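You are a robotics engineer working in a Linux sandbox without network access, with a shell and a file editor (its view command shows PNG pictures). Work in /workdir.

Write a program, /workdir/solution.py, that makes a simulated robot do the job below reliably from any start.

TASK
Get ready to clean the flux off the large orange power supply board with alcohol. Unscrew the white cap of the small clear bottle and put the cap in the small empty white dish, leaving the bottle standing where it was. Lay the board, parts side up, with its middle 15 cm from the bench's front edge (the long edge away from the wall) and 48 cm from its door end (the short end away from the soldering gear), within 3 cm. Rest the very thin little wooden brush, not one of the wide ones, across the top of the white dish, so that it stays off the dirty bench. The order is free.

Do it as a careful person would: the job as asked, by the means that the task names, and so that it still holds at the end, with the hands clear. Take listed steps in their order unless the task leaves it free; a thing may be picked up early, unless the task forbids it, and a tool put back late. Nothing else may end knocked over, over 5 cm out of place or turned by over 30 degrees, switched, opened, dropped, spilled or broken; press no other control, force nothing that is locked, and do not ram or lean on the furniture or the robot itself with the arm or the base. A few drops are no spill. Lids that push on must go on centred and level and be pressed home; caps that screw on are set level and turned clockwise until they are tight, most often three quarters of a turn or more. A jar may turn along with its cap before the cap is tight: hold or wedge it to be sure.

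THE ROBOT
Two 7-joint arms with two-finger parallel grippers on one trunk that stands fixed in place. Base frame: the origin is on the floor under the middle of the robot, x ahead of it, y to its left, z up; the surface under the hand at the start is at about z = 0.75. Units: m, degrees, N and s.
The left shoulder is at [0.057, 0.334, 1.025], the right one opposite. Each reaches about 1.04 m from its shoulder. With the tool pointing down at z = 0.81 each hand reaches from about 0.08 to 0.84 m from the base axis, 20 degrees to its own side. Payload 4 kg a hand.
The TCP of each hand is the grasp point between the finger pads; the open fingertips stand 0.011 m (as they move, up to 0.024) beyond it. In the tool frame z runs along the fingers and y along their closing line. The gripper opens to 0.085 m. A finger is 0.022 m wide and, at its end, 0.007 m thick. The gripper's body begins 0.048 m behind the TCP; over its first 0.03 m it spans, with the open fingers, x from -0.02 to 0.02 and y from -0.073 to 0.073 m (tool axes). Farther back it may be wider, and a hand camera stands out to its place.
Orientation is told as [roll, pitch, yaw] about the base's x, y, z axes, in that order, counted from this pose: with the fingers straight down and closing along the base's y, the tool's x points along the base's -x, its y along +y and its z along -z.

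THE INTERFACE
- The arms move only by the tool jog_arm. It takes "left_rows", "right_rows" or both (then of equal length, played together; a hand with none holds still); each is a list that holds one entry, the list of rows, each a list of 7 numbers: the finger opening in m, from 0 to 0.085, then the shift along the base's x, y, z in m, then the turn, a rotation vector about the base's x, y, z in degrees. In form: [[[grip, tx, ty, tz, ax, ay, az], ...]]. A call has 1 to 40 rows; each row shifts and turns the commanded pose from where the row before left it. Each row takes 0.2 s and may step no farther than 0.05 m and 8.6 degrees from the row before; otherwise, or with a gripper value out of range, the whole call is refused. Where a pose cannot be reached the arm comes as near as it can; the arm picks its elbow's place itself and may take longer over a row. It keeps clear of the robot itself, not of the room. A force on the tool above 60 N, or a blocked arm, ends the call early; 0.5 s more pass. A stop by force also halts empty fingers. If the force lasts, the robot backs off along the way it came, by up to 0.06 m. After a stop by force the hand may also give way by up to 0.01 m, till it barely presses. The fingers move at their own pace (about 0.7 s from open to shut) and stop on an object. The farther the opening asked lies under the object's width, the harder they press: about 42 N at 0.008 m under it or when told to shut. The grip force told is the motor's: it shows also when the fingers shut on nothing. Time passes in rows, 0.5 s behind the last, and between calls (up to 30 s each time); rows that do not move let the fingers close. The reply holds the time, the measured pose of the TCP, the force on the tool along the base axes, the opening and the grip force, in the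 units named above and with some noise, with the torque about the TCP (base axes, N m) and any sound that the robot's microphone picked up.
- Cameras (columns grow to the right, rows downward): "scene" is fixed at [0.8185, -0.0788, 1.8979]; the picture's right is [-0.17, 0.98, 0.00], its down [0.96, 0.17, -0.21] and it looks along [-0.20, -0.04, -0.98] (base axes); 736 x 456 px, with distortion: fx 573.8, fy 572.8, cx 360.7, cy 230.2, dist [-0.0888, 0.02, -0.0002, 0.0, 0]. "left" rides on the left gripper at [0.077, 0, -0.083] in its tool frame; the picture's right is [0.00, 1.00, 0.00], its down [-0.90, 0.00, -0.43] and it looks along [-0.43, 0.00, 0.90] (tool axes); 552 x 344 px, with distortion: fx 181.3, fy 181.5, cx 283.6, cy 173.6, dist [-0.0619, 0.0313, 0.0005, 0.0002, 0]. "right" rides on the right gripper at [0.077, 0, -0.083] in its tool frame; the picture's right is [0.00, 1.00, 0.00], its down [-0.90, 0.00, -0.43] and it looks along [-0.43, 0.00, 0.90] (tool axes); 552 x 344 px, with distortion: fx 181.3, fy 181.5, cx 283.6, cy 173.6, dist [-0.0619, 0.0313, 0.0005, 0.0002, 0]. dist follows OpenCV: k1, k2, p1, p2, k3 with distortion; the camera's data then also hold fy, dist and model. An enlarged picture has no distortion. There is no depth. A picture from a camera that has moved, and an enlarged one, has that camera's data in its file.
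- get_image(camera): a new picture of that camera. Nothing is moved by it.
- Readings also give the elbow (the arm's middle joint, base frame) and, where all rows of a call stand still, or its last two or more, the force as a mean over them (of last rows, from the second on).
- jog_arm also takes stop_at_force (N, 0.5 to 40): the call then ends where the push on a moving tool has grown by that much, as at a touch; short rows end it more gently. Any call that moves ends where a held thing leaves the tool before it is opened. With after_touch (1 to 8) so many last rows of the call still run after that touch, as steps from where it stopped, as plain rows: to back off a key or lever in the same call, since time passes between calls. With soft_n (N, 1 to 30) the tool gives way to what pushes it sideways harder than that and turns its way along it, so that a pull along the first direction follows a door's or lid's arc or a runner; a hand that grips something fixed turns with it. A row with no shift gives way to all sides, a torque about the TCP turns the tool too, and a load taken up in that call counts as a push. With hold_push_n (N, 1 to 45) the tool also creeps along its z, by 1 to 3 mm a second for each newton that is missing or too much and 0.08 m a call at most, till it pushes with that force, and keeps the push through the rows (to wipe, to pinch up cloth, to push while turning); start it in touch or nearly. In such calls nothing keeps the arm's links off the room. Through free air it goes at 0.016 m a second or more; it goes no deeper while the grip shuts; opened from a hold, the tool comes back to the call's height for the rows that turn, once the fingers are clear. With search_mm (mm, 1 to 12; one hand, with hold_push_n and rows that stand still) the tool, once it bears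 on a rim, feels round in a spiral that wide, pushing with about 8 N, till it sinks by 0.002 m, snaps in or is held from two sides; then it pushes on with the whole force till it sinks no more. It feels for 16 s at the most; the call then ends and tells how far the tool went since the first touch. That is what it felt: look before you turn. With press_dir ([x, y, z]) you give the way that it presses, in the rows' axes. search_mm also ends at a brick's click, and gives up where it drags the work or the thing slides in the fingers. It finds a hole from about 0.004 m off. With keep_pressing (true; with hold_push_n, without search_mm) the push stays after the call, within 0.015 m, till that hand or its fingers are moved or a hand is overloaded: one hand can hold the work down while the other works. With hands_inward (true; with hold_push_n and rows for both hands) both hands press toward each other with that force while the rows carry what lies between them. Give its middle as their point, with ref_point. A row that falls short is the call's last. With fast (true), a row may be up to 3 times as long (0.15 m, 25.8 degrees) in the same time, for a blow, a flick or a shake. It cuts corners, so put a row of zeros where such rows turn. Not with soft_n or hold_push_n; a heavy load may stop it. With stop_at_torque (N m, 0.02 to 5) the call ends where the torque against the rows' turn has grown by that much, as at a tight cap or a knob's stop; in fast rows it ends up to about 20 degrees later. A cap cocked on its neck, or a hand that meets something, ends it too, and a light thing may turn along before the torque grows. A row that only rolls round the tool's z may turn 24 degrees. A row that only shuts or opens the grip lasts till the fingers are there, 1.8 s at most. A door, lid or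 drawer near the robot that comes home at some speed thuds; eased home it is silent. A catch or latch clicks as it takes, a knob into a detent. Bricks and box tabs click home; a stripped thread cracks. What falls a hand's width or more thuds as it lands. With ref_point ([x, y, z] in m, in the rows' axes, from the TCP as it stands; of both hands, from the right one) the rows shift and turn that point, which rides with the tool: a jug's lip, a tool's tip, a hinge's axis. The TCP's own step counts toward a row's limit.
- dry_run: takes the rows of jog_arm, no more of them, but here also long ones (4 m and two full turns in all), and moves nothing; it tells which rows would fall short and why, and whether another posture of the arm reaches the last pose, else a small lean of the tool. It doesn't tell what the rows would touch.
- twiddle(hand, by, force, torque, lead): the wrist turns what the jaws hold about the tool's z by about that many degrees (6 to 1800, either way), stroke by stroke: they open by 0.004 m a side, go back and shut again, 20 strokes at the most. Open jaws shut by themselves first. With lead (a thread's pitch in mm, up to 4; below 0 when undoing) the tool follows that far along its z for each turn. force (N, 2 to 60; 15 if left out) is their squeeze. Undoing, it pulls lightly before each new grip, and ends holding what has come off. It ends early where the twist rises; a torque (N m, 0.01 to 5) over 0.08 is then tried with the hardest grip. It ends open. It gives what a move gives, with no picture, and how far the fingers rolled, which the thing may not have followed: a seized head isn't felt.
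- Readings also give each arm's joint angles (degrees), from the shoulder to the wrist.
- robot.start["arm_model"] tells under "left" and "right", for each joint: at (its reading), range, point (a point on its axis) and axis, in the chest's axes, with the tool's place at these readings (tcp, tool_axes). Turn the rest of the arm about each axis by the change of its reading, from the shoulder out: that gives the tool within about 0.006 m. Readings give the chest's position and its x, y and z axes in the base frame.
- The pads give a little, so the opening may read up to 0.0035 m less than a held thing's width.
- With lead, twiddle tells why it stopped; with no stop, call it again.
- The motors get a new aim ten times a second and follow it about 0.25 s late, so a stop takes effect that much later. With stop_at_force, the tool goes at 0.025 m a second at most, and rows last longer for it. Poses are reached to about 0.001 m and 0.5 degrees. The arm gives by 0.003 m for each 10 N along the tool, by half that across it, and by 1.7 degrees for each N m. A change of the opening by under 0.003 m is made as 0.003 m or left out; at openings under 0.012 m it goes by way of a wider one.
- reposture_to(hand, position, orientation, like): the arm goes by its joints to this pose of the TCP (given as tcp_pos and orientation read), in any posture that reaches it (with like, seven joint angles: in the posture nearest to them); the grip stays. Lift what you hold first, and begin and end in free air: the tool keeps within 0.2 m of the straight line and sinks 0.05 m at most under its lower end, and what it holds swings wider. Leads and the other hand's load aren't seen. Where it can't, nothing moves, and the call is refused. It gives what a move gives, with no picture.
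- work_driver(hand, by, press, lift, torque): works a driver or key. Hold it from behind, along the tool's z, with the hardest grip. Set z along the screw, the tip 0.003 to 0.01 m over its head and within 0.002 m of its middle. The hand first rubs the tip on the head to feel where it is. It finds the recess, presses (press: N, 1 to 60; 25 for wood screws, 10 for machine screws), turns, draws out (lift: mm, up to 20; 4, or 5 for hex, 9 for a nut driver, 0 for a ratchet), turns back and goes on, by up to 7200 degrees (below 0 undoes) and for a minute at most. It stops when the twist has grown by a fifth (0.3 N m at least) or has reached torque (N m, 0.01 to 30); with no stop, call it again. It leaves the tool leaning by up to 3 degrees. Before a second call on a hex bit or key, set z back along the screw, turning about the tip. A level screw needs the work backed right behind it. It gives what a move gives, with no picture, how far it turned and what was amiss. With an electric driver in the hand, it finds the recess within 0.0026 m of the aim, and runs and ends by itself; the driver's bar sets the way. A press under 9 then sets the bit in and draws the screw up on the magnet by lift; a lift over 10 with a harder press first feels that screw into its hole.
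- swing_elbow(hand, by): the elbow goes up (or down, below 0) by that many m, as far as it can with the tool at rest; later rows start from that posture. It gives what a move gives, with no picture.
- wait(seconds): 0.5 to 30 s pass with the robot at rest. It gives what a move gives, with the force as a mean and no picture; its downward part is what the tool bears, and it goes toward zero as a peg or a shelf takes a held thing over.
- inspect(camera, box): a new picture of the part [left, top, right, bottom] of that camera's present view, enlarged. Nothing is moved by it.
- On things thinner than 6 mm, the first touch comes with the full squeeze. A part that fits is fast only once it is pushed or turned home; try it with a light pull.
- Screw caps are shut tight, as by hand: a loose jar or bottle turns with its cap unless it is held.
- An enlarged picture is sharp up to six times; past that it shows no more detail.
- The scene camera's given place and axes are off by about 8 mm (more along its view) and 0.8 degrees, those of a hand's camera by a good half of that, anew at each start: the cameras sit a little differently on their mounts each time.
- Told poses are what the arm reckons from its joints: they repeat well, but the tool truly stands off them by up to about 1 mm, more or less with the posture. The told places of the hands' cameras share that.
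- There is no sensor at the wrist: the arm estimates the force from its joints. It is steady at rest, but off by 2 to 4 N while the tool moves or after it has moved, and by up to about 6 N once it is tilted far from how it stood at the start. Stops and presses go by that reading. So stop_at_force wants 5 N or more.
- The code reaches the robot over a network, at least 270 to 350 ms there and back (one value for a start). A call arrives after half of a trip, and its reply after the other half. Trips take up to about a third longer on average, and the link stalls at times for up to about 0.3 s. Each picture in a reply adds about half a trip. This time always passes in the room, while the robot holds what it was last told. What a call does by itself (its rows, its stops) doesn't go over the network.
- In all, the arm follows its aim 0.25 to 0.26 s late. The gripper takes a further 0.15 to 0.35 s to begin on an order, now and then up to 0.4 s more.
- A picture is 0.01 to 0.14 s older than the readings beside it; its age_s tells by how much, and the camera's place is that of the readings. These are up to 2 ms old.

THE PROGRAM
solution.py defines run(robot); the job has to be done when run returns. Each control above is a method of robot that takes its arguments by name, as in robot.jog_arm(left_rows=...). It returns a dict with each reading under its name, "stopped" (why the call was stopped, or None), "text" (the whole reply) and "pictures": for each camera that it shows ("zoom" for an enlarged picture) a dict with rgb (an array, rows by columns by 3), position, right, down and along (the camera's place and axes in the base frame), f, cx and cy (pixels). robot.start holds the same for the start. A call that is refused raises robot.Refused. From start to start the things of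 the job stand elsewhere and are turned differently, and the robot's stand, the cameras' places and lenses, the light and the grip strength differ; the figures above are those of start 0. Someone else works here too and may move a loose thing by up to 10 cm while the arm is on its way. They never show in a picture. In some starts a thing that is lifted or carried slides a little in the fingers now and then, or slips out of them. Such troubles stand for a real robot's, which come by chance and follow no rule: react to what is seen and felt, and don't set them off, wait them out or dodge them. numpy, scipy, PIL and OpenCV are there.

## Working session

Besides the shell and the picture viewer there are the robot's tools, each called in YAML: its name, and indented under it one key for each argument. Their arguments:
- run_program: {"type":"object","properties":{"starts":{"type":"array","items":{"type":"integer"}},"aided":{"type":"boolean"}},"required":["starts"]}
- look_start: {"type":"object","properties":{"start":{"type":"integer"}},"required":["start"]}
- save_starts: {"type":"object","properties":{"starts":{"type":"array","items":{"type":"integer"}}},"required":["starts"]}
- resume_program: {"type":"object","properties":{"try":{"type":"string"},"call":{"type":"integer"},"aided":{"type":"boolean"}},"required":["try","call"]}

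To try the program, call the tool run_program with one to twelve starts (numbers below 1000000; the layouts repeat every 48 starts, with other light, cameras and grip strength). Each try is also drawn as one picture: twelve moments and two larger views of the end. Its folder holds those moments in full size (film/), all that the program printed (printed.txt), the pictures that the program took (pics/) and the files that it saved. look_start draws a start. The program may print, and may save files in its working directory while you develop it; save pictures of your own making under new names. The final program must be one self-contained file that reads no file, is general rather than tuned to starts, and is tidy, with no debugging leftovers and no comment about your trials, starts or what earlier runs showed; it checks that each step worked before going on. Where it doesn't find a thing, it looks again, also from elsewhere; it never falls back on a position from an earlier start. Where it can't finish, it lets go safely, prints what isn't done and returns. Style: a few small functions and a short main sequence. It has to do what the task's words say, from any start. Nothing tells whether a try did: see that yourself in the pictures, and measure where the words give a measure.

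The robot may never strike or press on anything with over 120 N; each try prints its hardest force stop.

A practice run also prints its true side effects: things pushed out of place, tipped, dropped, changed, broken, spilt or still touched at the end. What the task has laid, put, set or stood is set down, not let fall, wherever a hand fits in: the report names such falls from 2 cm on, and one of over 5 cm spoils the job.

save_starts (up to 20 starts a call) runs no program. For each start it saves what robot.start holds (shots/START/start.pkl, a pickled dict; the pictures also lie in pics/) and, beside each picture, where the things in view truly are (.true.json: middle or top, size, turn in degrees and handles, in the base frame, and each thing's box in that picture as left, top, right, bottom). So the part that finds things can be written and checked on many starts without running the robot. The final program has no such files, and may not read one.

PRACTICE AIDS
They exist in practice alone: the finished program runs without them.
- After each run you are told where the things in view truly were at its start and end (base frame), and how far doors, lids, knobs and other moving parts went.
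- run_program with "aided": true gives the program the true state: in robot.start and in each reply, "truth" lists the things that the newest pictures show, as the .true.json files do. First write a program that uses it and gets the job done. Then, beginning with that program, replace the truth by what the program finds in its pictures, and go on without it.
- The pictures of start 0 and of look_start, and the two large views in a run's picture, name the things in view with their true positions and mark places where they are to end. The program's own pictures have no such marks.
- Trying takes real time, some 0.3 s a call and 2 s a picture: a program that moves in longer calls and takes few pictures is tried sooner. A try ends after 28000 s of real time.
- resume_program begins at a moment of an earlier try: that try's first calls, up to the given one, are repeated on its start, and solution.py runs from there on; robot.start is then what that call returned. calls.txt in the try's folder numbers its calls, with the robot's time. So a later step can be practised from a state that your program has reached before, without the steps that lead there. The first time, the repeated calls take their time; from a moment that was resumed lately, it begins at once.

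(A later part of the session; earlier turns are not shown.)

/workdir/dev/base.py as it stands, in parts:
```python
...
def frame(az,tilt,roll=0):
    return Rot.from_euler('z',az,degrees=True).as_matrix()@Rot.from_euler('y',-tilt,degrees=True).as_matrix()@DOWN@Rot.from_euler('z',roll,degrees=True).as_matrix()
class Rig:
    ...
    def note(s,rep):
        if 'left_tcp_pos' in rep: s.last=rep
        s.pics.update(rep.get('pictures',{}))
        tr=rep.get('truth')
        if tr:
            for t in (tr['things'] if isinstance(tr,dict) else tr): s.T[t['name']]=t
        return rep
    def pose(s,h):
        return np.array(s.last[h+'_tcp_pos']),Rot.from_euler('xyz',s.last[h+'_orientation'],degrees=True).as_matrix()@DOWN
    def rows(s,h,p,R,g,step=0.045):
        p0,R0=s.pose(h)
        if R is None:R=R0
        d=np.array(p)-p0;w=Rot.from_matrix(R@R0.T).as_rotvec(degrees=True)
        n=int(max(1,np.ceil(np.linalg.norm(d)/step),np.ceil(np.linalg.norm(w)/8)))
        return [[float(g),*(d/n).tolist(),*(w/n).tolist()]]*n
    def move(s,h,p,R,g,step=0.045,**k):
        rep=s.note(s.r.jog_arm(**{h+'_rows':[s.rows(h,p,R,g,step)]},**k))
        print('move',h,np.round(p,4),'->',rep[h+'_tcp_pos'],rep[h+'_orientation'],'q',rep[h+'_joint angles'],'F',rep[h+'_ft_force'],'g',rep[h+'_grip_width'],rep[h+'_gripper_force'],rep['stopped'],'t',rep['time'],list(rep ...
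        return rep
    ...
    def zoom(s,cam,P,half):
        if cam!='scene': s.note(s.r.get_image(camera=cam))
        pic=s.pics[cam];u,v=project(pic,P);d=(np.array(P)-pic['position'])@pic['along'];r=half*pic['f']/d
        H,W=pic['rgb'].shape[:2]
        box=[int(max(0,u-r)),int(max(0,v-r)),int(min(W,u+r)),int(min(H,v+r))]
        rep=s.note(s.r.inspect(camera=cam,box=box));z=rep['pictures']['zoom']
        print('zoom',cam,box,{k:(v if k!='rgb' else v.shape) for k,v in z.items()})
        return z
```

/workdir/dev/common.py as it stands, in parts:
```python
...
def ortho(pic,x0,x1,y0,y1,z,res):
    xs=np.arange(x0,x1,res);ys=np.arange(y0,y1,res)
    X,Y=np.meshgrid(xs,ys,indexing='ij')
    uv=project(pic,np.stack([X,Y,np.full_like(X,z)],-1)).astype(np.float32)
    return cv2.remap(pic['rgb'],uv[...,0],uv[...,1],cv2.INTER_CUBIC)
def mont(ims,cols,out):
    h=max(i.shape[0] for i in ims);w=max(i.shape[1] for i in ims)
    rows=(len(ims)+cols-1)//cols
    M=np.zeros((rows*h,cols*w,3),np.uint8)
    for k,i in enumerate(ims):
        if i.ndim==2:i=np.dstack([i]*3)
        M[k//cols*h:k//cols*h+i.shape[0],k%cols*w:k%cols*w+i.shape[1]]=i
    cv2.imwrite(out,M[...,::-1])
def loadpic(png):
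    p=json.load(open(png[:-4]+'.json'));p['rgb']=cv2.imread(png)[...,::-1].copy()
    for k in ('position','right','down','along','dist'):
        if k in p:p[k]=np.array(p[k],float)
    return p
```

```bash
cd /workdir; ls runs/003_start0 runs/003_start0/*/; head -c 4500 runs/003_start0/printed.txt; cat runs/003_start0/calls.txt | cut -c1-200; cd dev; python3 -c "
from common import *
import glob
fs=sorted(glob.glob('../runs/003_start0/pics/*zoom*.png'))
ims=[cv2.imread(f)[...,::-1] for f in fs]
print([i.shape for i in ims])
mont(ims[:4],2,'m0.png');mont(ims[5:],3,'m1.png')"
```

```text
runs/003_start0:
calls.txt
film
film.png
pics
printed.txt
solution.py

runs/003_start0/film/:
00_0s.png
01_0s.png
02_8s.png
03_8s.png
04_15s.png
05_15s.png
06_20s.png
07_20s.png
08_25s.png
09_25s.png
10_26s.png
11_26s.png

runs/003_start0/pics/:
000_left.json
000_left.png
000_right.json
000_right.png
000_scene.json
000_scene.png
001_zoom.json
001_zoom.png
002_zoom.json
002_zoom.png
003_zoom.json
003_zoom.png
004_zoom.json
004_zoom.png
005_zoom.json
005_zoom.png
009_left.json
009_left.png
010_zoom.json
010_zoom.png
012_left.json
012_left.png
013_zoom.json
013_zoom.png
017_left.json
017_left.png
018_zoom.json
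018_zoom.png
019_left.json
019_left.png
020_zoom.json
020_zoom.png
023_left.json
023_left.png
024_zoom.json
024_zoom.png
025_left.json
025_left.png
026_zoom.json
026_zoom.png
<class 'list'>
zoom scene [448, 234, 489, 275] {'position': array([ 0.8185, -0.0788,  1.8979]), 'right': array([-0.1747,  0.9846,  0.    ]), 'down': array([ 0.9637,  0.171 , -0.2051]), 'along': array([-0.2019, -0.0358, -0.9787]), 'f': 6312.5, 'cx': -822.5, 'cy': -42.1, 'age_s': 0.033, 'rgb': (454, 736, 3)}
zoom scene [482, 227, 541, 286] {'position': array([ 0.8185, -0.0788,  1.8979]), 'right': array([-0.1747,  0.9846,  0.    ]), 'down': array([ 0.9637,  0.171 , -0.2051]), 'along': array([-0.2019, -0.0358, -0.9787]), 'f': 4367.4, 'cx': -788.6, 'cy': 24.3, 'age_s': 0.048, 'rgb': (454, 736, 3)}
zoom scene [410, 322, 514, 426] {'position': array([ 0.8185, -0.0788,  1.8979]), 'right': array([-0.1747,  0.9846,  0.    ]), 'down': array([ 0.9637,  0.171 , -0.2051]), 'along': array([-0.2019, -0.0358, -0.9787]), 'f': 2431.0, 'cx': -67.2, 'cy': -390.9, 'age_s': 0.023, 'rgb': (454, 736, 3)}
zoom scene [458, 182, 537, 261] {'position': array([ 0.8185, -0.0788,  1.8979]), 'right': array([-0.1747,  0.9846,  0.    ]), 'down': array([ 0.9637,  0.171 , -0.2051]), 'along': array([-0.2019, -0.0358, -0.9787]), 'f': 3266.0, 'cx': -415.9, 'cy': 277.0, 'age_s': 0.051, 'rgb': (454, 736, 3)}
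1.93 times; it has an f, cx and cy of its own dict_keys(['stopped', 'text', '1.93 times; it has an f, cx and cy of its own', 'truth', 'pictures']) (454, 736, 3)
move right [ 0.45 -0.25  1.  ] -> [0.4494, -0.2494, 1.0001] [0.2, -0.2, 0.0] q [-11.8, 17.3, -30.3, 97.4, 9.2, 67.5, 159.1] F [-0.3, 1.9, 0.4] g 0.0853 0.1 None t 4.9 []
time: 4.9
left_tcp_pos: [0.4033, 0.2213, 1.0914]
left_orientation: [-0.1, 0.0, 0.0]
left_ft_force: [0.8, 0.7, 0.8]
left_wrist_torque: [-0.2, 0.12, -0.02]
left_grip_width: 0.0853
left_gripper_force: 0.1
left_joint angles: [-39.5, 31.6, -93.0, 89.5, 31.5, 91.9, 127.1]
left_elbow: [0.218, 0.476, 1.3871]
right_tcp_pos: [0.4494, -0.2494, 1.0001]
right_orientation: [0.2, -0.2, 0.0]
right_ft_force: [-0.3, 1.9, 0.4]
right_wrist_torque: [-0.27, -0.12, 0.01]
right_grip_width: 0.0853
right_gripper_force: 0.1
right_joint angles: [-11.8, 17.3, -30.3, 97.4, 9.2, 67.5, 159.1]
right_elbow: [0.1778, -0.3612, 1.427]
right joints allow a turn about the tool's z of: [360.0, -70.0]
chest position: [-0.0, 0.0002, 1.0248]
chest axes: [[1.0, 0.0, 0.0], [0.0, 1.0, 0.0], [0.0, 0.0, 1.0]]
move left [0.761 0.124 0.851] -> [0.7605, 0.1236, 0.8517] [0.2, -10.0, 0.1] q [3.8, 71.4, -60.3, 38.4, 61.6, 79.8, 142.8] F [1.4, 0.5, 0.9] g 0.0853 0.0 None t 7.8 []
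zoom left [213, 134, 352, 273] {'position': array([0.6714, 0.1239, 0.919 ]), 'right': array([-0.0024,  1.    ,  0.0035]), 'down': array([ 8.117e-01, -1.000e-04,  5.840e-01]), 'along': array([ 0.584 ,  0.0041, -0.8117]), 'f': 444.2, 'cx': 278.7, 'cy': 97.9, 'age_s': 0.034, 'rgb': (347, 552, 3)}
move left [0.741 0.124 0.801] -> [0.7421, 0.1248, 0.8011] [-0.4, -34.9, 0.1] q [1.0, 59.1, -38.9, 84.3, 89.3, 39.0, 93.1] F [1.2, -1.1, -1.5] g 0.0853 0.0 None t 11.0 []
zoom left [207, 136, 359, 287] {'position': array([0.6325, 0.1247, 0.8243]), 'right': array([ 0.0017,  1.    , -0.0043]), 'down': array([0.4956, 0.0029, 0.8685]), 'along': array([ 0.8685, -0.0036, -0.4956]), 'f': 407.3, 'cx': 277.3, 'cy': 85.4, 'age_s': 0.031, 'rgb': (347, 552, 3)}
move left [0.741 0.124 0.911] -> [0.7397, 0.1241, 0.9105] [0.1, -0.4, 0.0] q [16.6, 75.0, -52.7, 1.7, 52.5, 103.7, 162.0] F [0.2, 0.5, -0.4] g 0.0853 0.0 None t 15.2 []
move left [0.53 0.1  0.91] -> [0.531, 0.1003, 0.91] [0.2, -0.1, -0.4] q [-4.8, 51.1, -62.7, 80.5, 45.8, 75.8, 120.3] F [0.4, 1.9, 0.2] g 0.0853 0.0 None t 18.0 []
zoom left [270, 86, 375, 190] {'position': array([0.4555, 0.1002, 0.9931]), 'right': array([0.0061, 1.    , 0.0042]), 'down': array([ 0.9048, -0.0073,  0.4258]), 'along': array([ 0.4258,  0.0013, -0.9048]), 'f': 591.3, 'cx': 145.8, 'cy': 292.5, 'age_s': 0.044, 'rgb': (347, 552, 3)}
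zoom left [310, 151, 378, 219] {'position': array([0.4554, 0.1002, 0.9931]), 'right': array([0.0062, 1.    , 0.0043]), 'down': array([ 0.9047, -0.0073,  0.4259]), 'along': array([ 0.4259,  0.0013, -0.9047]), 'f': 910.2, 'cx': -31.9, 'cy': 115.2, 'age_s': 0.043, 'rgb': (347, 552, 3)}
move left [0.56 0.1  0.82] -> [0.5605, 0.0997, 0.8201] [-0.5, -44.5, 0.4] q [9.9, 50.5, -42.1, 121.5, 118.7, 58.8, 40.7] F [-0.3, -1.3, -1.5] g 0.0853 0.1 None t 23.1 []
zoom left [226, 127, 341, 242] {'position': array([0.4482, 0.0997, 0.8249]), 'right': array([-0.0012,  1.    , -0.0032]), 'down': array([0.3419, 0.0034, 0.9398]), 'along': array([ 0.9398,  0.    , -0.3419]), 'f': 540.3, 'cx': 1 0.3 s inspect
2 0.8 s inspect
3 1.5 s inspect
4 2.1 s inspect
5 2.8 s inspect
6 4.9 s jog_arm
7 7.8 s jog_arm
8 8.3 s get_image
9 8.9 s inspect
10 11.0 s jog_arm
11 11.5 s get_image
12 12.1 s inspect
13 15.2 s jog_arm
14 18.0 s jog_arm
15 18.4 s get_image
16 19.0 s inspect
17 19.6 s get_image
18 20.3 s inspect
19 23.1 s jog_arm
20 23.5 s get_image
21 24.1 s inspect
22 24.7 s get_image
23 25.3 s inspect
[(454, 736, 3), (454, 736, 3), (454, 736, 3), (454, 736, 3), (454, 736, 3), (347, 552, 3), (347, 552, 3), (347, 552, 3), (347, 552, 3), (347, 552, 3), (347, 552, 3)]
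```

View /workdir/dev/m0.png

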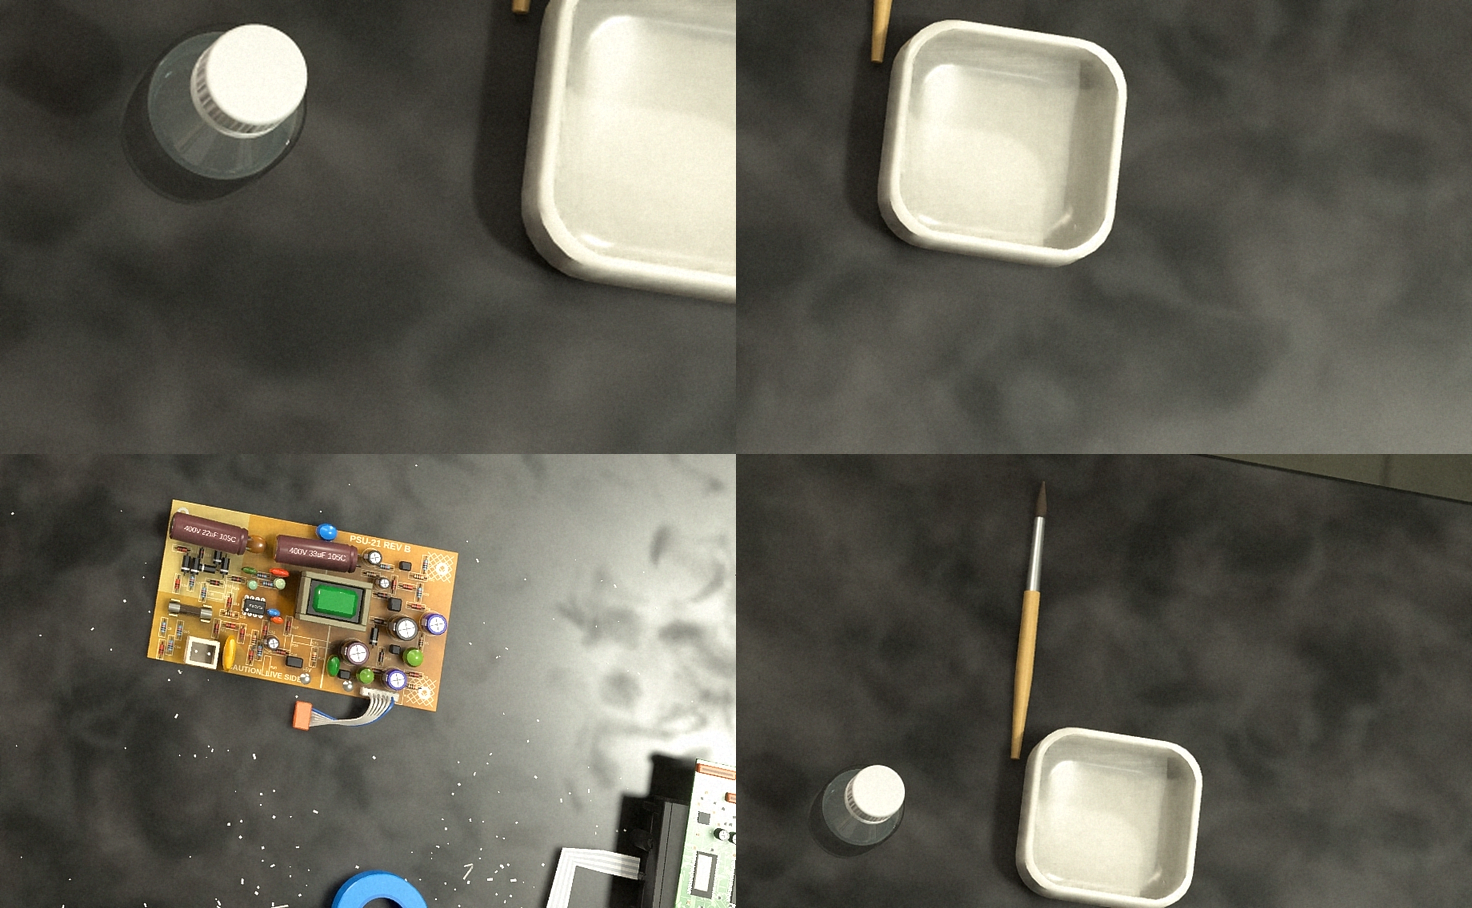

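View /workdir/dev/m1.png

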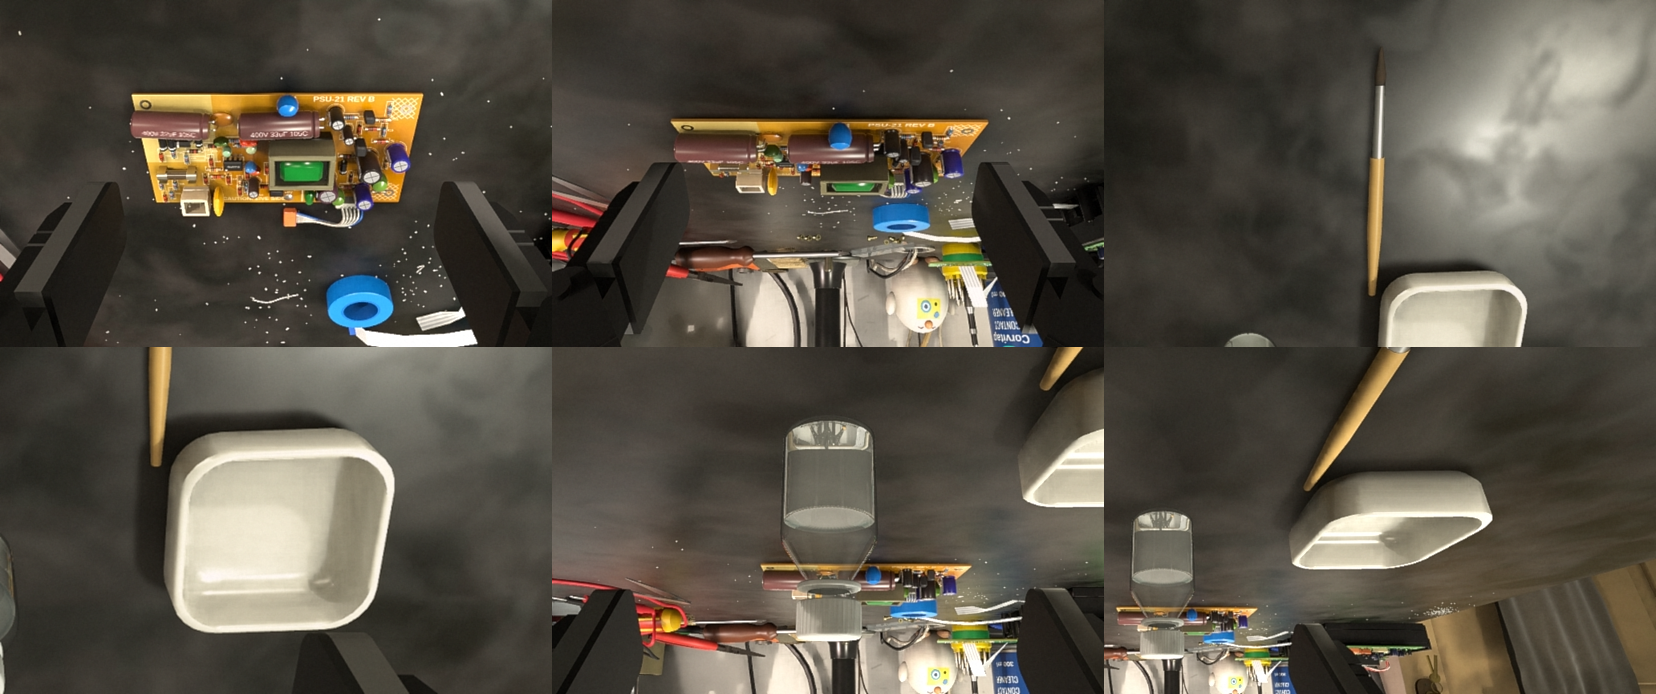

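View /workdir/runs/003_start0/film.png

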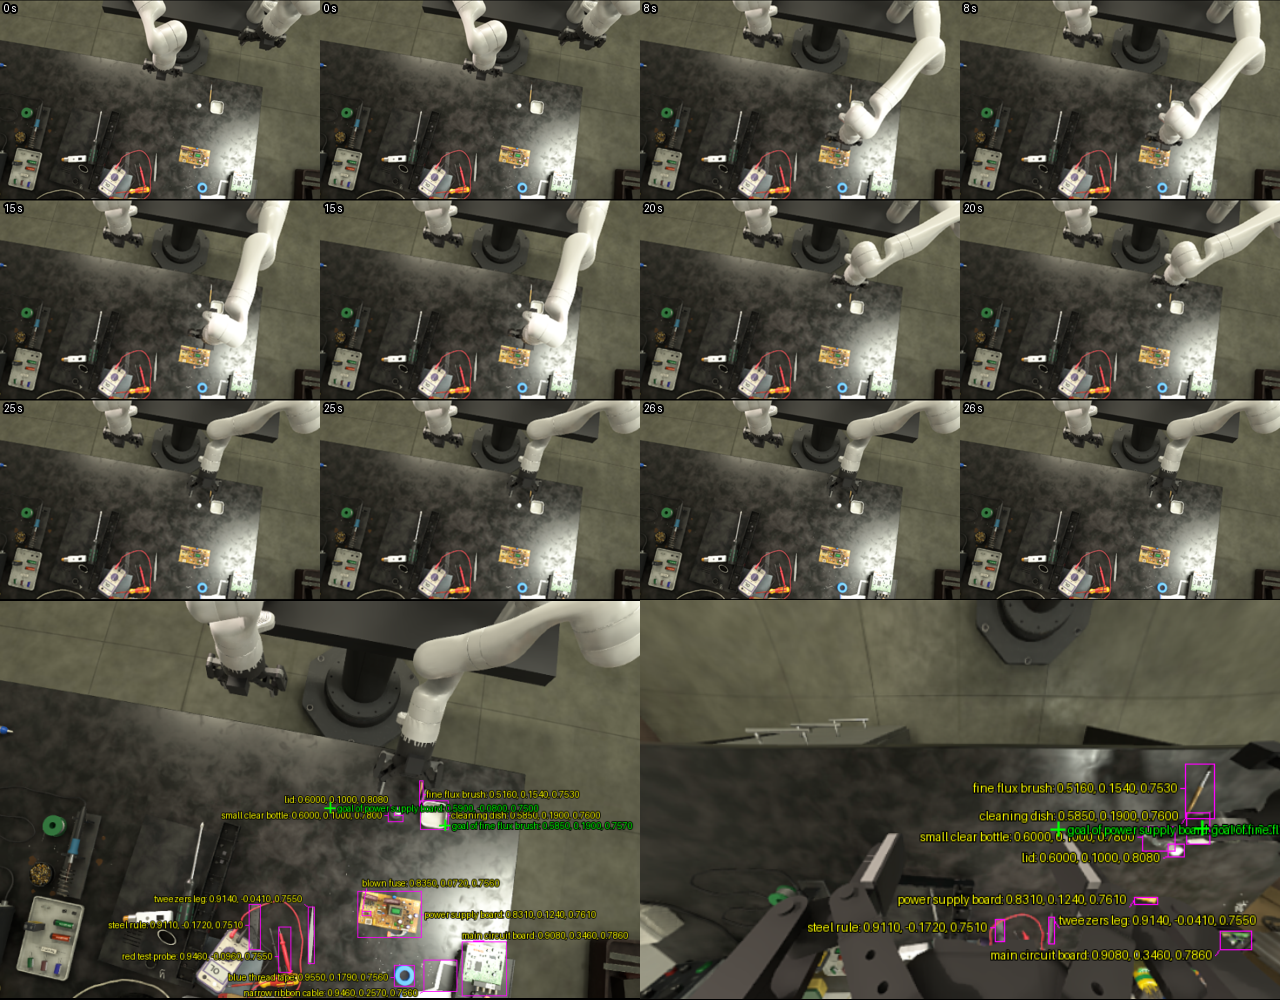

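```bash
cd /workdir; cat > dev/e2.py <<'E'
def grip(g,h,w,n=1):
    rep=g.note(g.r.jog_arm(**{h+'_rows':[[[w,0,0,0,0,0,0]]*n]}))
    print('grip',h,w,rep[h+'_grip_width'],rep[h+'_gripper_force'],rep[h+'_ft_force'],rep['stopped'],rep['time'])
def show(g,*names):
    g.note(g.r.get_image(camera='scene'))
    for n in names: print('  TRUE',g.T[n])
def run(robot):
    g=Rig(robot);T=g.T
    b=np.array(T['small clear bottle']['centre']);b[2]=0
    for h in ('left','right'):
        p,R=g.pose(h)
        for a in (90,-90):
            print(h,a,robot.dry_run(**{h+'_rows':[[[.085,0,0,0,0,0,a]]*2]})['text'])
    p,R=g.pose('left')
    g.move('left',p,frame(0,0,-90),0.085)
    print(g.move('left',p,frame(0,0,-180),0.085)['text'])
    p,R=g.pose('right')
    g.move('right',p,frame(0,0,90),0.085)
    print(g.move('right',p,frame(0,0,180),0.085)['text'])
    R=frame(65,75,180);z=R[:,2]
    g.move('right',b+[0,0,0.85]-0.06*z,R,0.06)
    g.move('right',b+[0,0,0.772]-0.06*z,R,0.06)
    g.zoom('right',b+[0,0,.78],0.06)
    g.move('right',b+[0,0,0.772]-0.008*z,R,0.06,step=0.015)
    g.zoom('right',b+[0,0,.78],0.06)
    grip(g,'right',0.02)
    g.zoom('right',b+[0,0,.78],0.06)
    g.zoom('scene',b+[0,0,.78]-0.1*z,0.15)
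    g.zoom('left',b+[0,0,.78]-0.1*z,0.15)
    show(g,'small clear bottle','lid')
    R=frame(30,0,180)
    g.move('left',b+[0,0,0.92],R,0.04)
    g.zoom('left',b+[0,0,.81],0.08)
    print(robot.dry_run(left_rows=[g.rows('left',b+[0,0,0.827],R,0.04,0.01)])['text'])
    g.move('left',b+[0,0,0.85],R,0.04,step=0.015)
    g.zoom('left',b+[0,0,.81],0.08)
    g.zoom('right',b+[0,0,.81],0.06)
    g.move('left',b+[0,0,0.827],R,0.04,step=0.01,stop_at_force=10)
    g.zoom('left',b+[0,0,.81],0.05)
    g.zoom('right',b+[0,0,.81],0.04)
    g.zoom('scene',b+[0,0,.85],0.15)
    rep=g.note(robot.twiddle(hand='left',by=-720,force=25,torque=1.0,lead=-2));print(rep['text'])
    g.zoom('left',b+[0,0,.81],0.05)
    g.zoom('right',b+[0,0,.81],0.04)
    show(g,'small clear bottle','lid')
E
cat dev/base.py dev/e2.py > solution.py
```

```text
(no output)
```

run_program:
  starts: [1]
  aided: true

```text
start 1: the program ran to its end; ended at 67 s after 43 calls; force stops 0; side effects: small bottle is still touched; small bottle/cap is still touched; picture: runs/004_start1/film.png
truly, at the start (base frame, m): small clear bottle middle [0.7, 0.05, 0.78], turned -90.0 degrees; cleaning dish middle [0.799, 0.089, 0.76], turned 59.0 degrees; power supply board middle [0.964, 0.002, 0.761], turned 90.0 degrees; workbench front top [0.67, -0.17, 0.75], turned -90.0 degrees; fine flux brush middle [0.625, 0.029, 0.753], turned -53.0 degrees; lid middle [0.7, 0.05, 0.808], turned -90.0 degrees
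truly, at the end (base frame, m): small clear bottle middle [0.701, 0.052, 0.781], turned -90.0 degrees; cleaning dish middle [0.799, 0.089, 0.76], turned 59.0 degrees; power supply board middle [0.964, 0.002, 0.761], turned 90.0 degrees; workbench front top [0.67, -0.17, 0.75], turned -90.0 degrees; fine flux brush middle [0.625, 0.029, 0.753], turned -53.0 degrees; lid middle [0.701, 0.051, 0.817], turned -161.0 degrees; switcher chip middle [0.961, -0.021, 0.756], turned 90.0 degrees; blown fuse middle [0.968, -0.05, 0.756], turned 90.0 degrees; tweezers leg middle [1.014, -0.09, 0.755], turned to -0.0 degrees (shut 0.0, open 4.0); steel tweezers middle [1.003, -0.092, 0.751], turned -173.0 degrees; blue thread tape middle [1.055, 0.129, 0.756], turned -90.0 degrees; narrow ribbon cable middle [1.045, 0.207, 0.756], turned to 2.0 degrees (shut -12.0, open 80.0); main circuit board middle [1.008, 0.296, 0.786], turned -92.0 degrees; red test probe middle [1.046, -0.146, 0.755], turned -155.0 degrees; steel rule middle [1.011, -0.221, 0.751], turned -172.0 degrees; wide ribbon cable middle [1.09, 0.184, 0.764], turned to -0.0 degrees (shut -12.0, open 80.0)
truly, parts that move: tweezers leg turns from 0 (shut) to 4 (open) degrees: -0 at the start, -0 to -0 on the way, -0 at the end; narrow ribbon cable turns from -12 (shut) to 80 (open) degrees: 2 at the start, 2 to 2 on the way, 2 at the end; wide ribbon cable turns from -12 (shut) to 80 (open) degrees: -0 at the start, -0 to -0 on the way, -0 at the end
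, 0.0897, 0.9106]), 'right': array([ 0.5005, -0.8657,  0.0078]), 'down': array([-0.7847, -0.4499,  0.4266]), 'along': array([-0.3658, -0.2196, -0.9045]), 'f': 421.9, 'cx': 275.0, 'cy': 81.2, 'age_s': 0.028, 'rgb': (347, 552, 3)}
zoom right [201, 105, 358, 262] {'position': array([ 0.6744, -0.0101,  0.8753]), 'right': array([ 9.081e-01, -4.189e-01,  3.000e-04]), 'down': array([-0.2789, -0.6052, -0.7456]), 'along': array([ 0.3125,  0.6769, -0.6664]), 'f': 392.6, 'cx': 285.2, 'cy': 151.2, 'age_s': 0.031, 'rgb': (347, 552, 3)}
zoom scene [400, 156, 559, 315] {'position': array([ 0.8895, -0.1657,  1.9064]), 'right': array([-0.0515,  0.9987,  0.    ]), 'down': array([ 0.983 ,  0.0507, -0.1765]), 'along': array([-0.1762, -0.0091, -0.9843]), 'f': 1599.8, 'cx': 29.6, 'cy': 211.8, 'age_s': 0.041, 'rgb': (454, 736, 3)}
time: 64.1
left_tcp_pos: [0.7003, 0.0514, 0.8349]
left_orientation: [0.6, -0.2, -40.2]
left_ft_force: [-0.7, -0.1, -0.8]
left_wrist_torque: [-0.01, -0.07, -0.08]
left_grip_width: 0.0179
left_gripper_force: 42.4
left_joint angles: [28.2, 66.6, 18.6, 32.9, -16.7, 81.6, -158.0]
left_elbow: [0.404, 0.1522, 1.1899]
right_tcp_pos: [0.6981, 0.044, 0.7784]
right_orientation: [0.0, 73.9, -114.5]
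right_ft_force: [-1.6, 3.6, -2.2]
right_wrist_torque: [0.07, -0.02, -0.49]
right_grip_width: 0.0283
right_gripper_force: 42.2
right_joint angles: [-22.8, 102.8, -76.5, 82.9, 43.1, 2.8, 59.0]
right_elbow: [0.435, -0.4991, 0.937]
chest position: [-0.0002, -0.0, 1.0247]
chest axes: [[1.0, 0.0, 0.0], [0.0, 1.0, 0.0], [0.0, 0.0, 1.0]]
fingers rolled: -290.0
strokes: 3
stopped: it has come off its thread and is still held
zoom left [212, 137, 350, 276] {'position': array([0.6403, 0.1011, 0.9172]), 'right': array([0.6445, 0.7645, 0.0095]), 'down': array([ 0.686 , -0.5838,  0.4343]), 'along': array([ 0.3375, -0.2733, -0.9007]), 'f': 443.8, 'cx': 282.6, 'cy': 90.5, 'age_s': 0.033, 'rgb': (347, 552, 3)}
zoom right [203, 105, 359, 262] {'position': array([ 0.6738, -0.0103,  0.8755]), 'right': array([ 0.9104, -0.4136,  0.001 ]), 'down': array([-0.2743, -0.6055, -0.7471]), 'along': array([ 0.3096,  0.6799, -0.6648]), 'f': 392.6, 'cx': 281.9, 'cy': 151.2, 'age_s': 0.04, 'rgb': (347, 552, 3)}
  TRUE {'name': 'small clear bottle', 'centre': [0.701, 0.052, 0.781], 'size': [0.029, 0.029, 0.06], 'yaw': -90.0, 'tilt': 0, 'foot_top_z': [0.75, 0.811]}
  TRUE {'name': 'lid', 'centre': [0.701, 0.051, 0.817], 'size': [0.018, 0.018, 0.01], 'yaw': -161.0, 'tilt': 1, 'foot_top_z': [0.812, 0.822]}
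```

```bash
cd /workdir; grep -v -E '^(zoom|chest|left_|right_|time)' runs/004_start1/printed.txt | cut -c1-260; cd dev; python3 -c "
from common import *
import glob
fs=sorted(glob.glob('../runs/004_start1/pics/*zoom*.png'))
ims=[cv2.resize(cv2.imread(f)[...,::-1],(480,300),interpolation=cv2.INTER_AREA) for f in fs]
mont(ims[:12],4,'m0.png')"
```

```text
left 90 every row is in reach
left -90 left hand would fall short: row 1, 2 (row 1: joint 6, 7 at its end (1 is at the shoulder); short by 0.001 m and 21.0 degrees; another posture of the arm reaches the last pose)
right 90 right hand would fall short: row 1, 2 (row 1: joint 6, 7 at its end (1 is at the shoulder); short by 0.002 m and 11.0 degrees; another posture of the arm reaches the last pose)
right -90 every row is in reach
move left [0.5081 0.1929 1.017 ] -> [0.5076, 0.1929, 1.0169] [0.0, -0.1, 90.2] q [-1.6, 26.1, -29.0, 81.7, 12.8, 75.6, 61.7] F [-1.0, -0.6, -0.5] g 0.0853 0.1 None t 4.5 []
move left [0.5081 0.1929 1.017 ] -> [0.5081, 0.1927, 1.0169] [0.1, -0.1, 179.9] q [11.0, 23.8, -8.8, 82.1, 3.5, 74.5, -19.9] F [0.7, 0.4, 0.3] g 0.0853 0.2 None t 7.7 []
left joints allow a turn about the tool's z of: [240.0, -170.0]
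move right [ 0.4127 -0.2025  1.0939] -> [0.4124, -0.2023, 1.0942] [-0.2, -0.2, -90.2] q [-14.8, 12.7, -43.7, 86.9, 8.9, 84.1, 60.7] F [1.7, 0.4, -0.5] g 0.0853 0.1 None t 10.9 []
move right [ 0.4127 -0.2025  1.0939] -> [0.4128, -0.2024, 1.0945] [0.1, 0.1, -180.0] q [-3.8, 10.4, -28.8, 87.4, 5.1, 83.4, -25.2] F [0.9, 0.4, -1.8] g 0.0853 0.1 None t 14.2 []
right joints allow a turn about the tool's z of: [150.0, -250.0]
move right [ 0.6755 -0.0025  0.8655] -> [0.675, -0.002, 0.8656] [2.8, 75.0, -112.6] q [-29.9, 91.0, -74.3, 94.8, 38.3, -1.0, 54.7] F [-1.5, 4.0, -2.0] g 0.0603 0.1 None t 17.5 []
move right [ 0.6755 -0.0025  0.7875] -> [0.6764, -0.0029, 0.7873] [-0.2, 75.4, -115.1] q [-30.5, 103.8, -76.4, 89.9, 44.2, 2.7, 60.4] F [-0.8, 4.4, -2.6] g 0.0603 0.1 None t 18.7 []
move right [0.6967 0.043  0.7741] -> [0.6984, 0.0412, 0.7783] [-0.5, 73.7, -115.7] q [-23.0, 102.1, -75.4, 83.5, 42.6, 1.4, 58.4] F [-3.7, -0.2, 5.4] g 0.0603 0.0 None t 21.3 []
grip right 0.02 0.0283 42.6 [1.0, 5.7, 6.0] None 24.4
  TRUE {'name': 'small clear bottle', 'centre': [0.702, 0.052, 0.78], 'size': [0.029, 0.029, 0.06], 'yaw': -91.0, 'tilt': 0, 'foot_top_z': [0.75, 0.81]}
  TRUE {'name': 'lid', 'centre': [0.702, 0.052, 0.809], 'size': [0.018, 0.018, 0.01], 'yaw': -91.0, 'tilt': 0, 'foot_top_z': [0.804, 0.814]}
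move left [0.7  0.05 0.92] -> [0.7, 0.0495, 0.9192] [-0.3, 0.2, -150.0] q [23.7, 67.1, 0.2, 15.5, 0.1, 97.5, -53.6] F [-1.2, -0.7, -0.2] g 0.04 0.1 None t 29.8 []
every row is in reach
move left [0.7  0.05 0.85] -> [0.7, 0.0502, 0.851] [0.1, -0.2, -150.0] q [23.4, 66.5, -0.2, 29.3, 0.0, 84.1, -53.4] F [0.1, 0.0, 0.7] g 0.04 0.2 None t 32.9 []
move left [0.7   0.05  0.827] -> [0.7001, 0.0503, 0.8268] [0.3, 0.3, -150.0] q [23.5, 66.8, -0.1, 33.0, 0.1, 79.7, -53.5] F [-0.2, 0.3, 0.4] g 0.04 0.0 None t 36.7 []
fingers rolled: -290.0
strokes: 3
stopped: it has come off its thread and is still held
  TRUE {'name': 'small clear bottle', 'centre': [0.701, 0.052, 0.781], 'size': [0.029, 0.029, 0.06], 'yaw': -90.0, 'tilt': 0, 'foot_top_z': [0.75, 0.811]}
  TRUE {'name': 'lid', 'centre': [0.701, 0.051, 0.817], 'size': [0.018, 0.018, 0.01], 'yaw': -161.0, 'tilt': 1, 'foot_top_z': [0.812, 0.822]}
```

View /workdir/dev/m0.png

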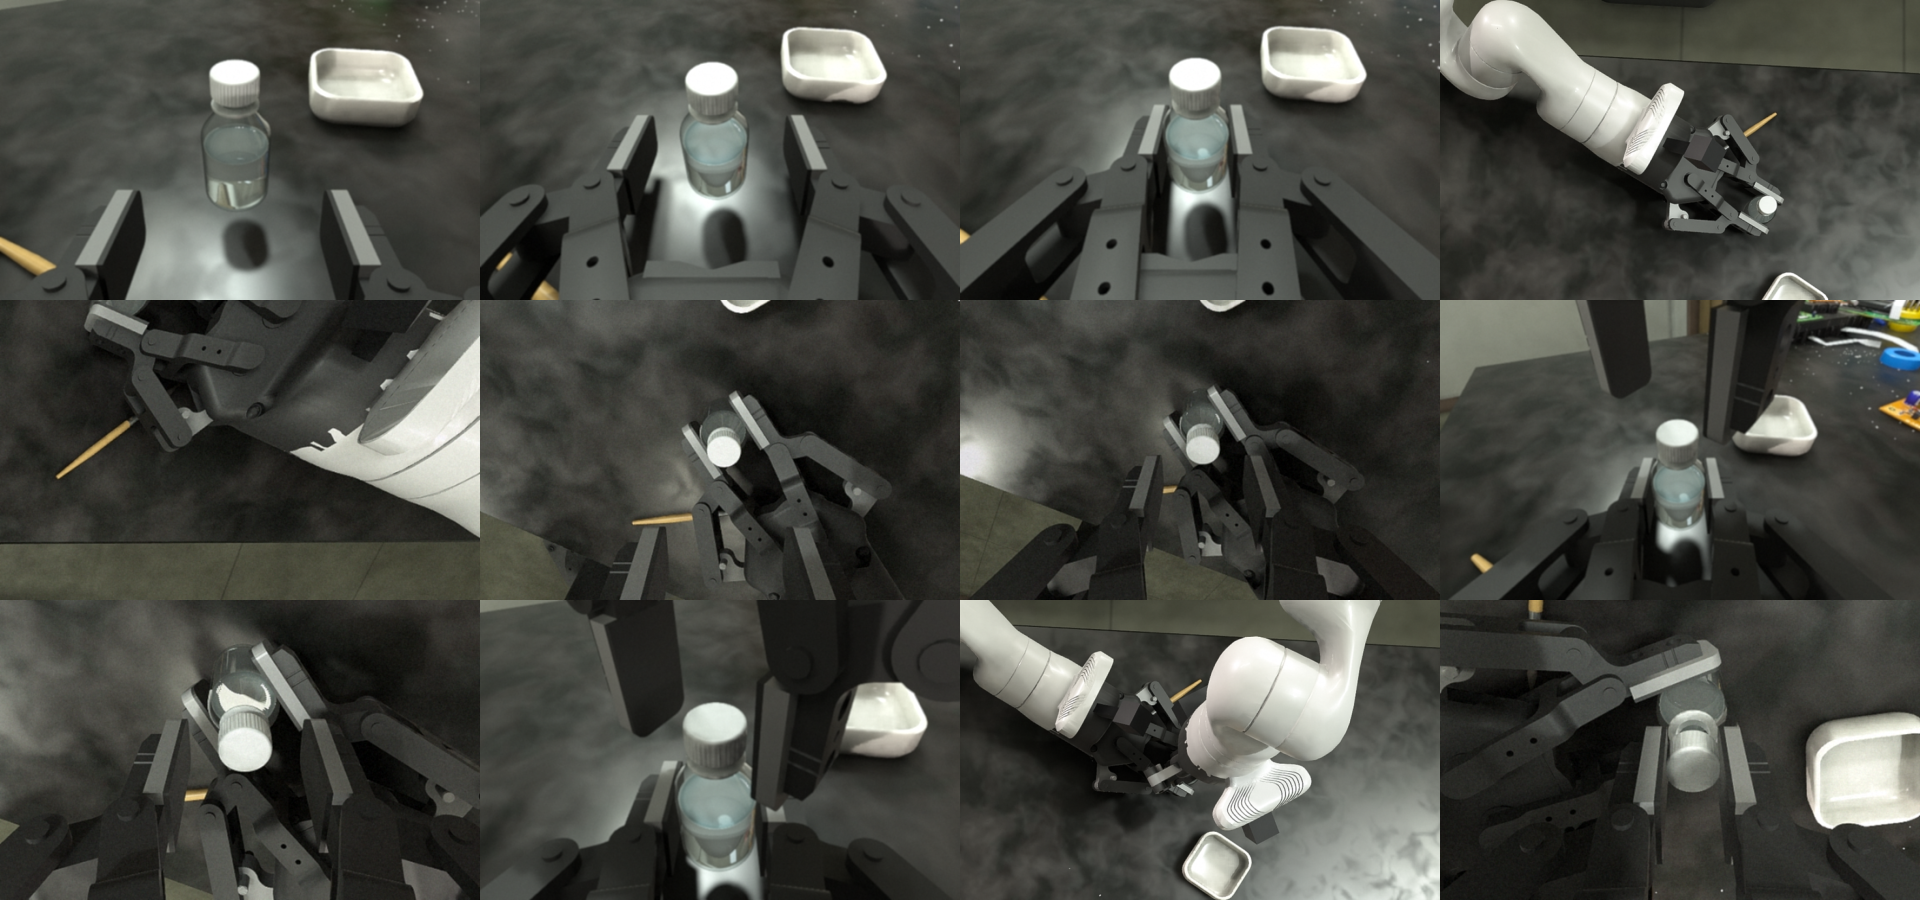

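```bash
cd /workdir/dev; python3 -c "
from common import *
ims=[]
for f in ('003_zoom','010_zoom'):
  p=loadpic(f'../runs/003_start0/pics/{f}.png')
  for z in (0.753,0.771):
    x0,y0=0.77,0.04
    im=ortho(p,x0,x0+.12,y0,y0+.17,z,0.0002)
    for k in range(0,18):
        cv2.line(im,(k*50,0),(k*50,8),(0,255,255),1);cv2.line(im,(0,k*50),(8,k*50),(0,255,255),1)
    ims.append(im)
mont(ims,2,'m0.png')"
```

```text
(no output)
```

View /workdir/dev/m0.png

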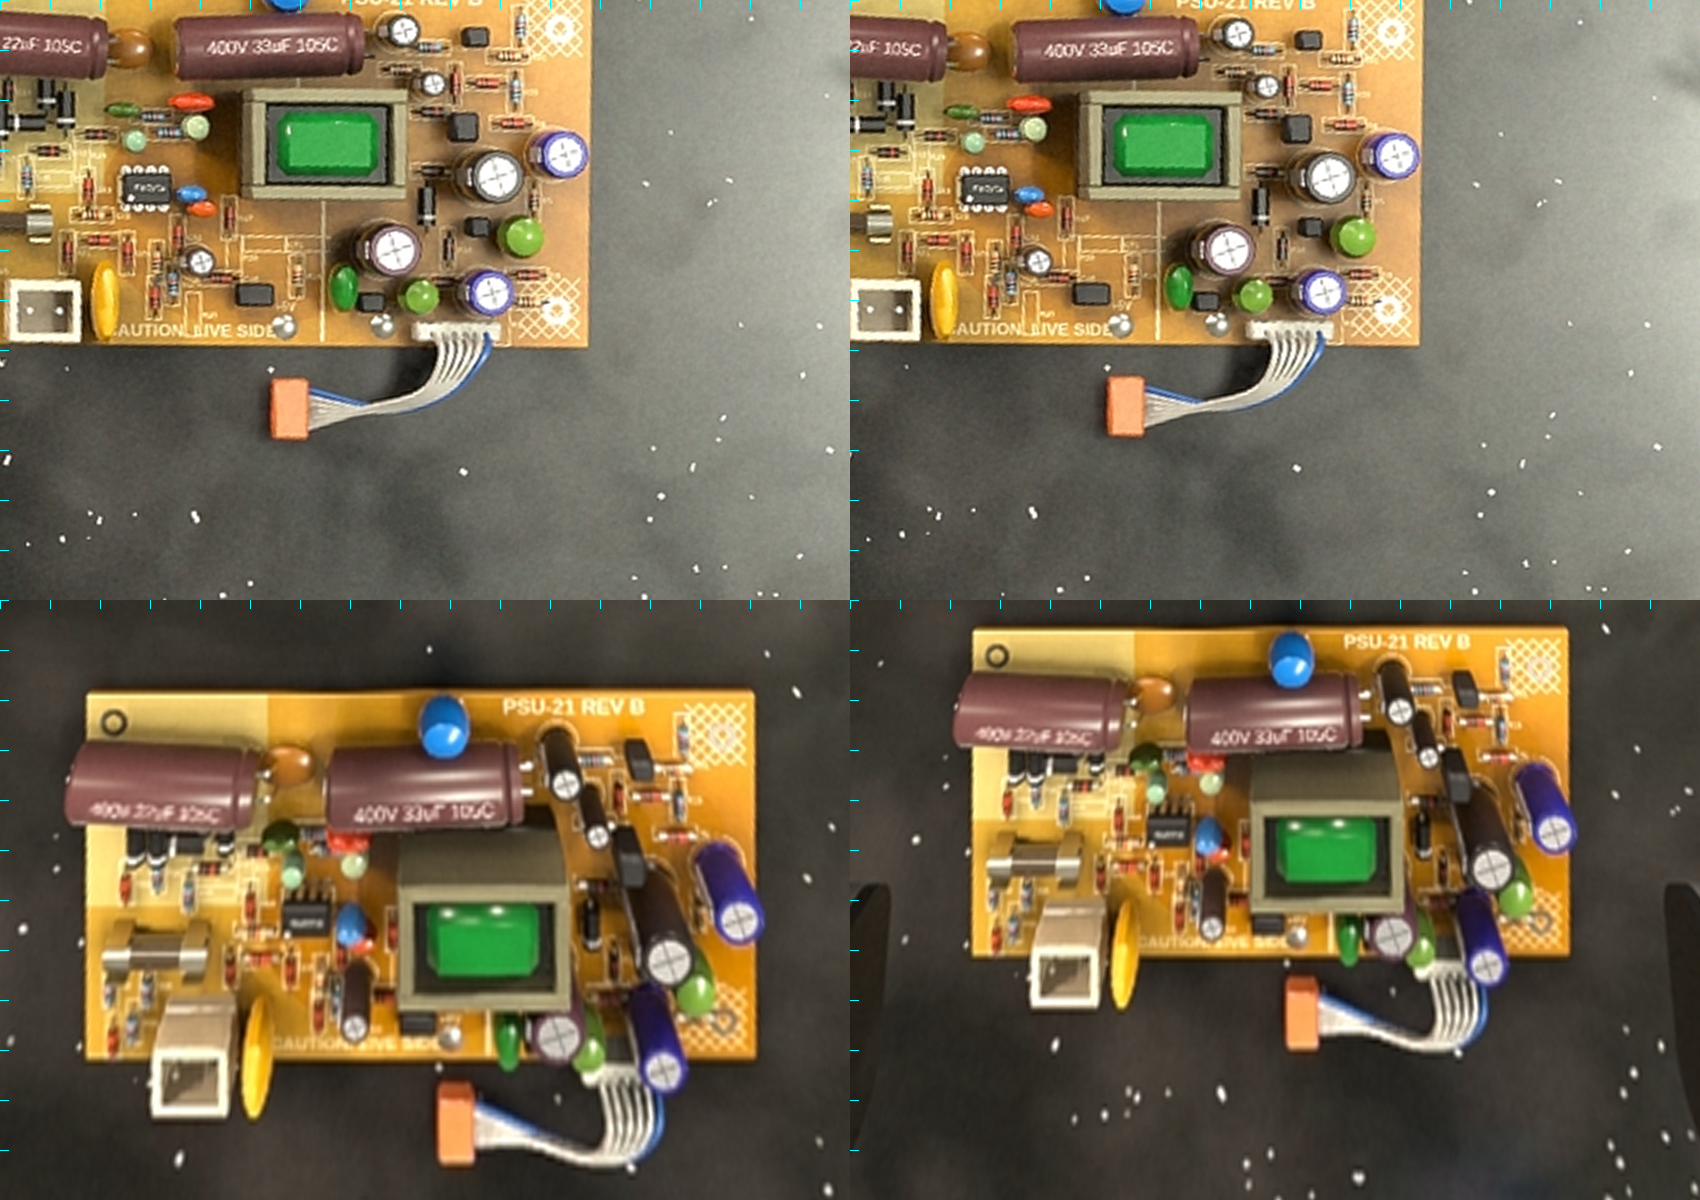

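```bash
cd /workdir; python3 - <<'E'
s=open('dev/base.py').read()
s=s.replace("""        tr=rep.get('truth')
""","""        for l in rep['text'].split('\\n'):
            if not l.startswith(('time','left_','right_','chest')) and 'joints allow' not in l and 'times; it' not in l: print('   >>',l)
        tr=rep.get('truth')
""").replace("'F',rep[h+'_ft_force'],","'F',rep[h+'_ft_force'],rep[h+'_wrist_torque'],").replace(",list(rep['pictures']))",")").replace("        print('zoom',cam,box,{k:(v if k!='rgb' else v.shape) for k,v in z.items()})\n","")
s+='''
def grip(g,h,w,n=1):
    rep=g.note(g.r.jog_arm(**{h+'_rows':[[[w,0,0,0,0,0,0]]*n]}))
    print('grip',h,w,rep[h+'_tcp_pos'],rep[h+'_grip_width'],rep[h+'_gripper_force'],rep[h+'_ft_force'],rep['stopped'],rep['time'])
def show(g,*names,cam='scene'):
    g.note(g.r.get_image(camera=cam))
    for n in names: print('  TRUE',g.T[n])
def outward(g):
    g.note(g.r.jog_arm(left_rows=[[[.085,0,0,0,0,0,22.5]]*8],right_rows=[[[.085,0,0,0,0,0,-22.5]]*8]))
'''
open('dev/base.py','w').write(s)
E
cat > dev/e3.py <<'E'
def run(robot):
    g=Rig(robot);T=g.T
    outward(g)
    b=np.array(T['small clear bottle']['centre']);b[2]=0
    goal=b+[-0.01,-0.18,0]
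    h='right'
    R=frame(0,0,180)
    if robot.start['left_tcp_pos'][2]==1.017:
      for w in (0.0,0.02,0.04):
        g.move(h,goal+[0,0,0.785],R,w);grip(g,h,w,2)
        g.move(h,goal+[0,0,0.765],R,w,step=0.001,stop_at_force=6)
      g.move(h,goal+[0,0,0.85],R,w)
    c=np.array(T['power supply board']['centre']);c[2]=0
    t=c+[-0.0136,0.0113,0]
    for tilt in range(0,70,2):
        R=frame(0,tilt,180);z=R[:,2]
        s,co=np.sin(np.radians(tilt)),np.cos(np.radians(tilt))
        tip=t+[0.013*s,0,0.761+0.011*s]
        p=tip-0.0235*z
        if np.linalg.norm(p-0.31*z-[0.06,-0.334,1.025])<0.722:break
    print('tilt',tilt)
    g.move(h,p-0.06*z+[0,0,.03],R,0.04)
    g.zoom(h,t+[0,0,.77],0.06)
    g.move(h,p-0.03*z+[0,0,.0],R,0.04,step=0.01)
    g.zoom(h,t+[0,0,.77],0.04)
    g.move(h,p,R,0.04,step=0.004,stop_at_force=7)
    g.zoom(h,t+[0,0,.77],0.04)
    grip(g,h,0.02)
    g.zoom(h,t+[0,0,.77],0.04)
    show(g,'power supply board',cam=h)
    p1,_=g.pose(h)
    g.move(h,p1+[-0.01,0,0.03],None,0.02,step=0.01)
    show(g,'power supply board',cam=h)
    g.zoom(h,t+[0,0,.79],0.06)
    g.move(h,p1+[-0.1,goal[1]-c[1],0.03],None,0.02,step=0.02)
    g.move(h,p1+goal-c+[0,0,0.03],None,0.02,step=0.02)
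    show(g,'power supply board',cam=h)
    g.move(h,p1+goal-c+[0,0,-0.005],None,0.02,step=0.003,stop_at_force=6)
    show(g,'power supply board',cam=h)
    grip(g,h,0.04)
    p1,_=g.pose(h)
    g.move(h,p1-0.06*z+[0,0,0.02],None,0.04,step=0.01)
    show(g,'power supply board','blown fuse',cam=h)
    h='left'
    br=np.array(T['fine flux brush']['centre']);yaw=(T['fine flux brush']['yaw']+90)%180-90
    br[2]=0
    R=frame(yaw,0,180)
    g.move(h,br+[0,0,0.86],R,0.022)
    g.zoom(h,br+[0,0,.75],0.07)
    g.move(h,br+[0,0,0.79],R,0.022,step=0.02)
    g.zoom(h,br+[0,0,.75],0.07)
    g.move(h,br+[0,0,0.775],R,0.022,step=0.003,stop_at_force=6)
    grip(g,h,0)
    g.zoom(h,br+[0,0,.75],0.07)
    show(g,'fine flux brush',cam=h)
    g.move(h,br+[0,0,0.85],R,0,step=0.015)
    show(g,'fine flux brush',cam=h)
    d=np.array(T['cleaning dish']['centre']);d[2]=0
    yaw=(T['cleaning dish']['yaw']+45)%90-45
    R=frame(yaw,0,180)
    g.move(h,d+[0,0,0.85],R,0,step=0.02)
E
cat dev/base.py dev/e3.py > solution.py
```

```text
(no output)
```

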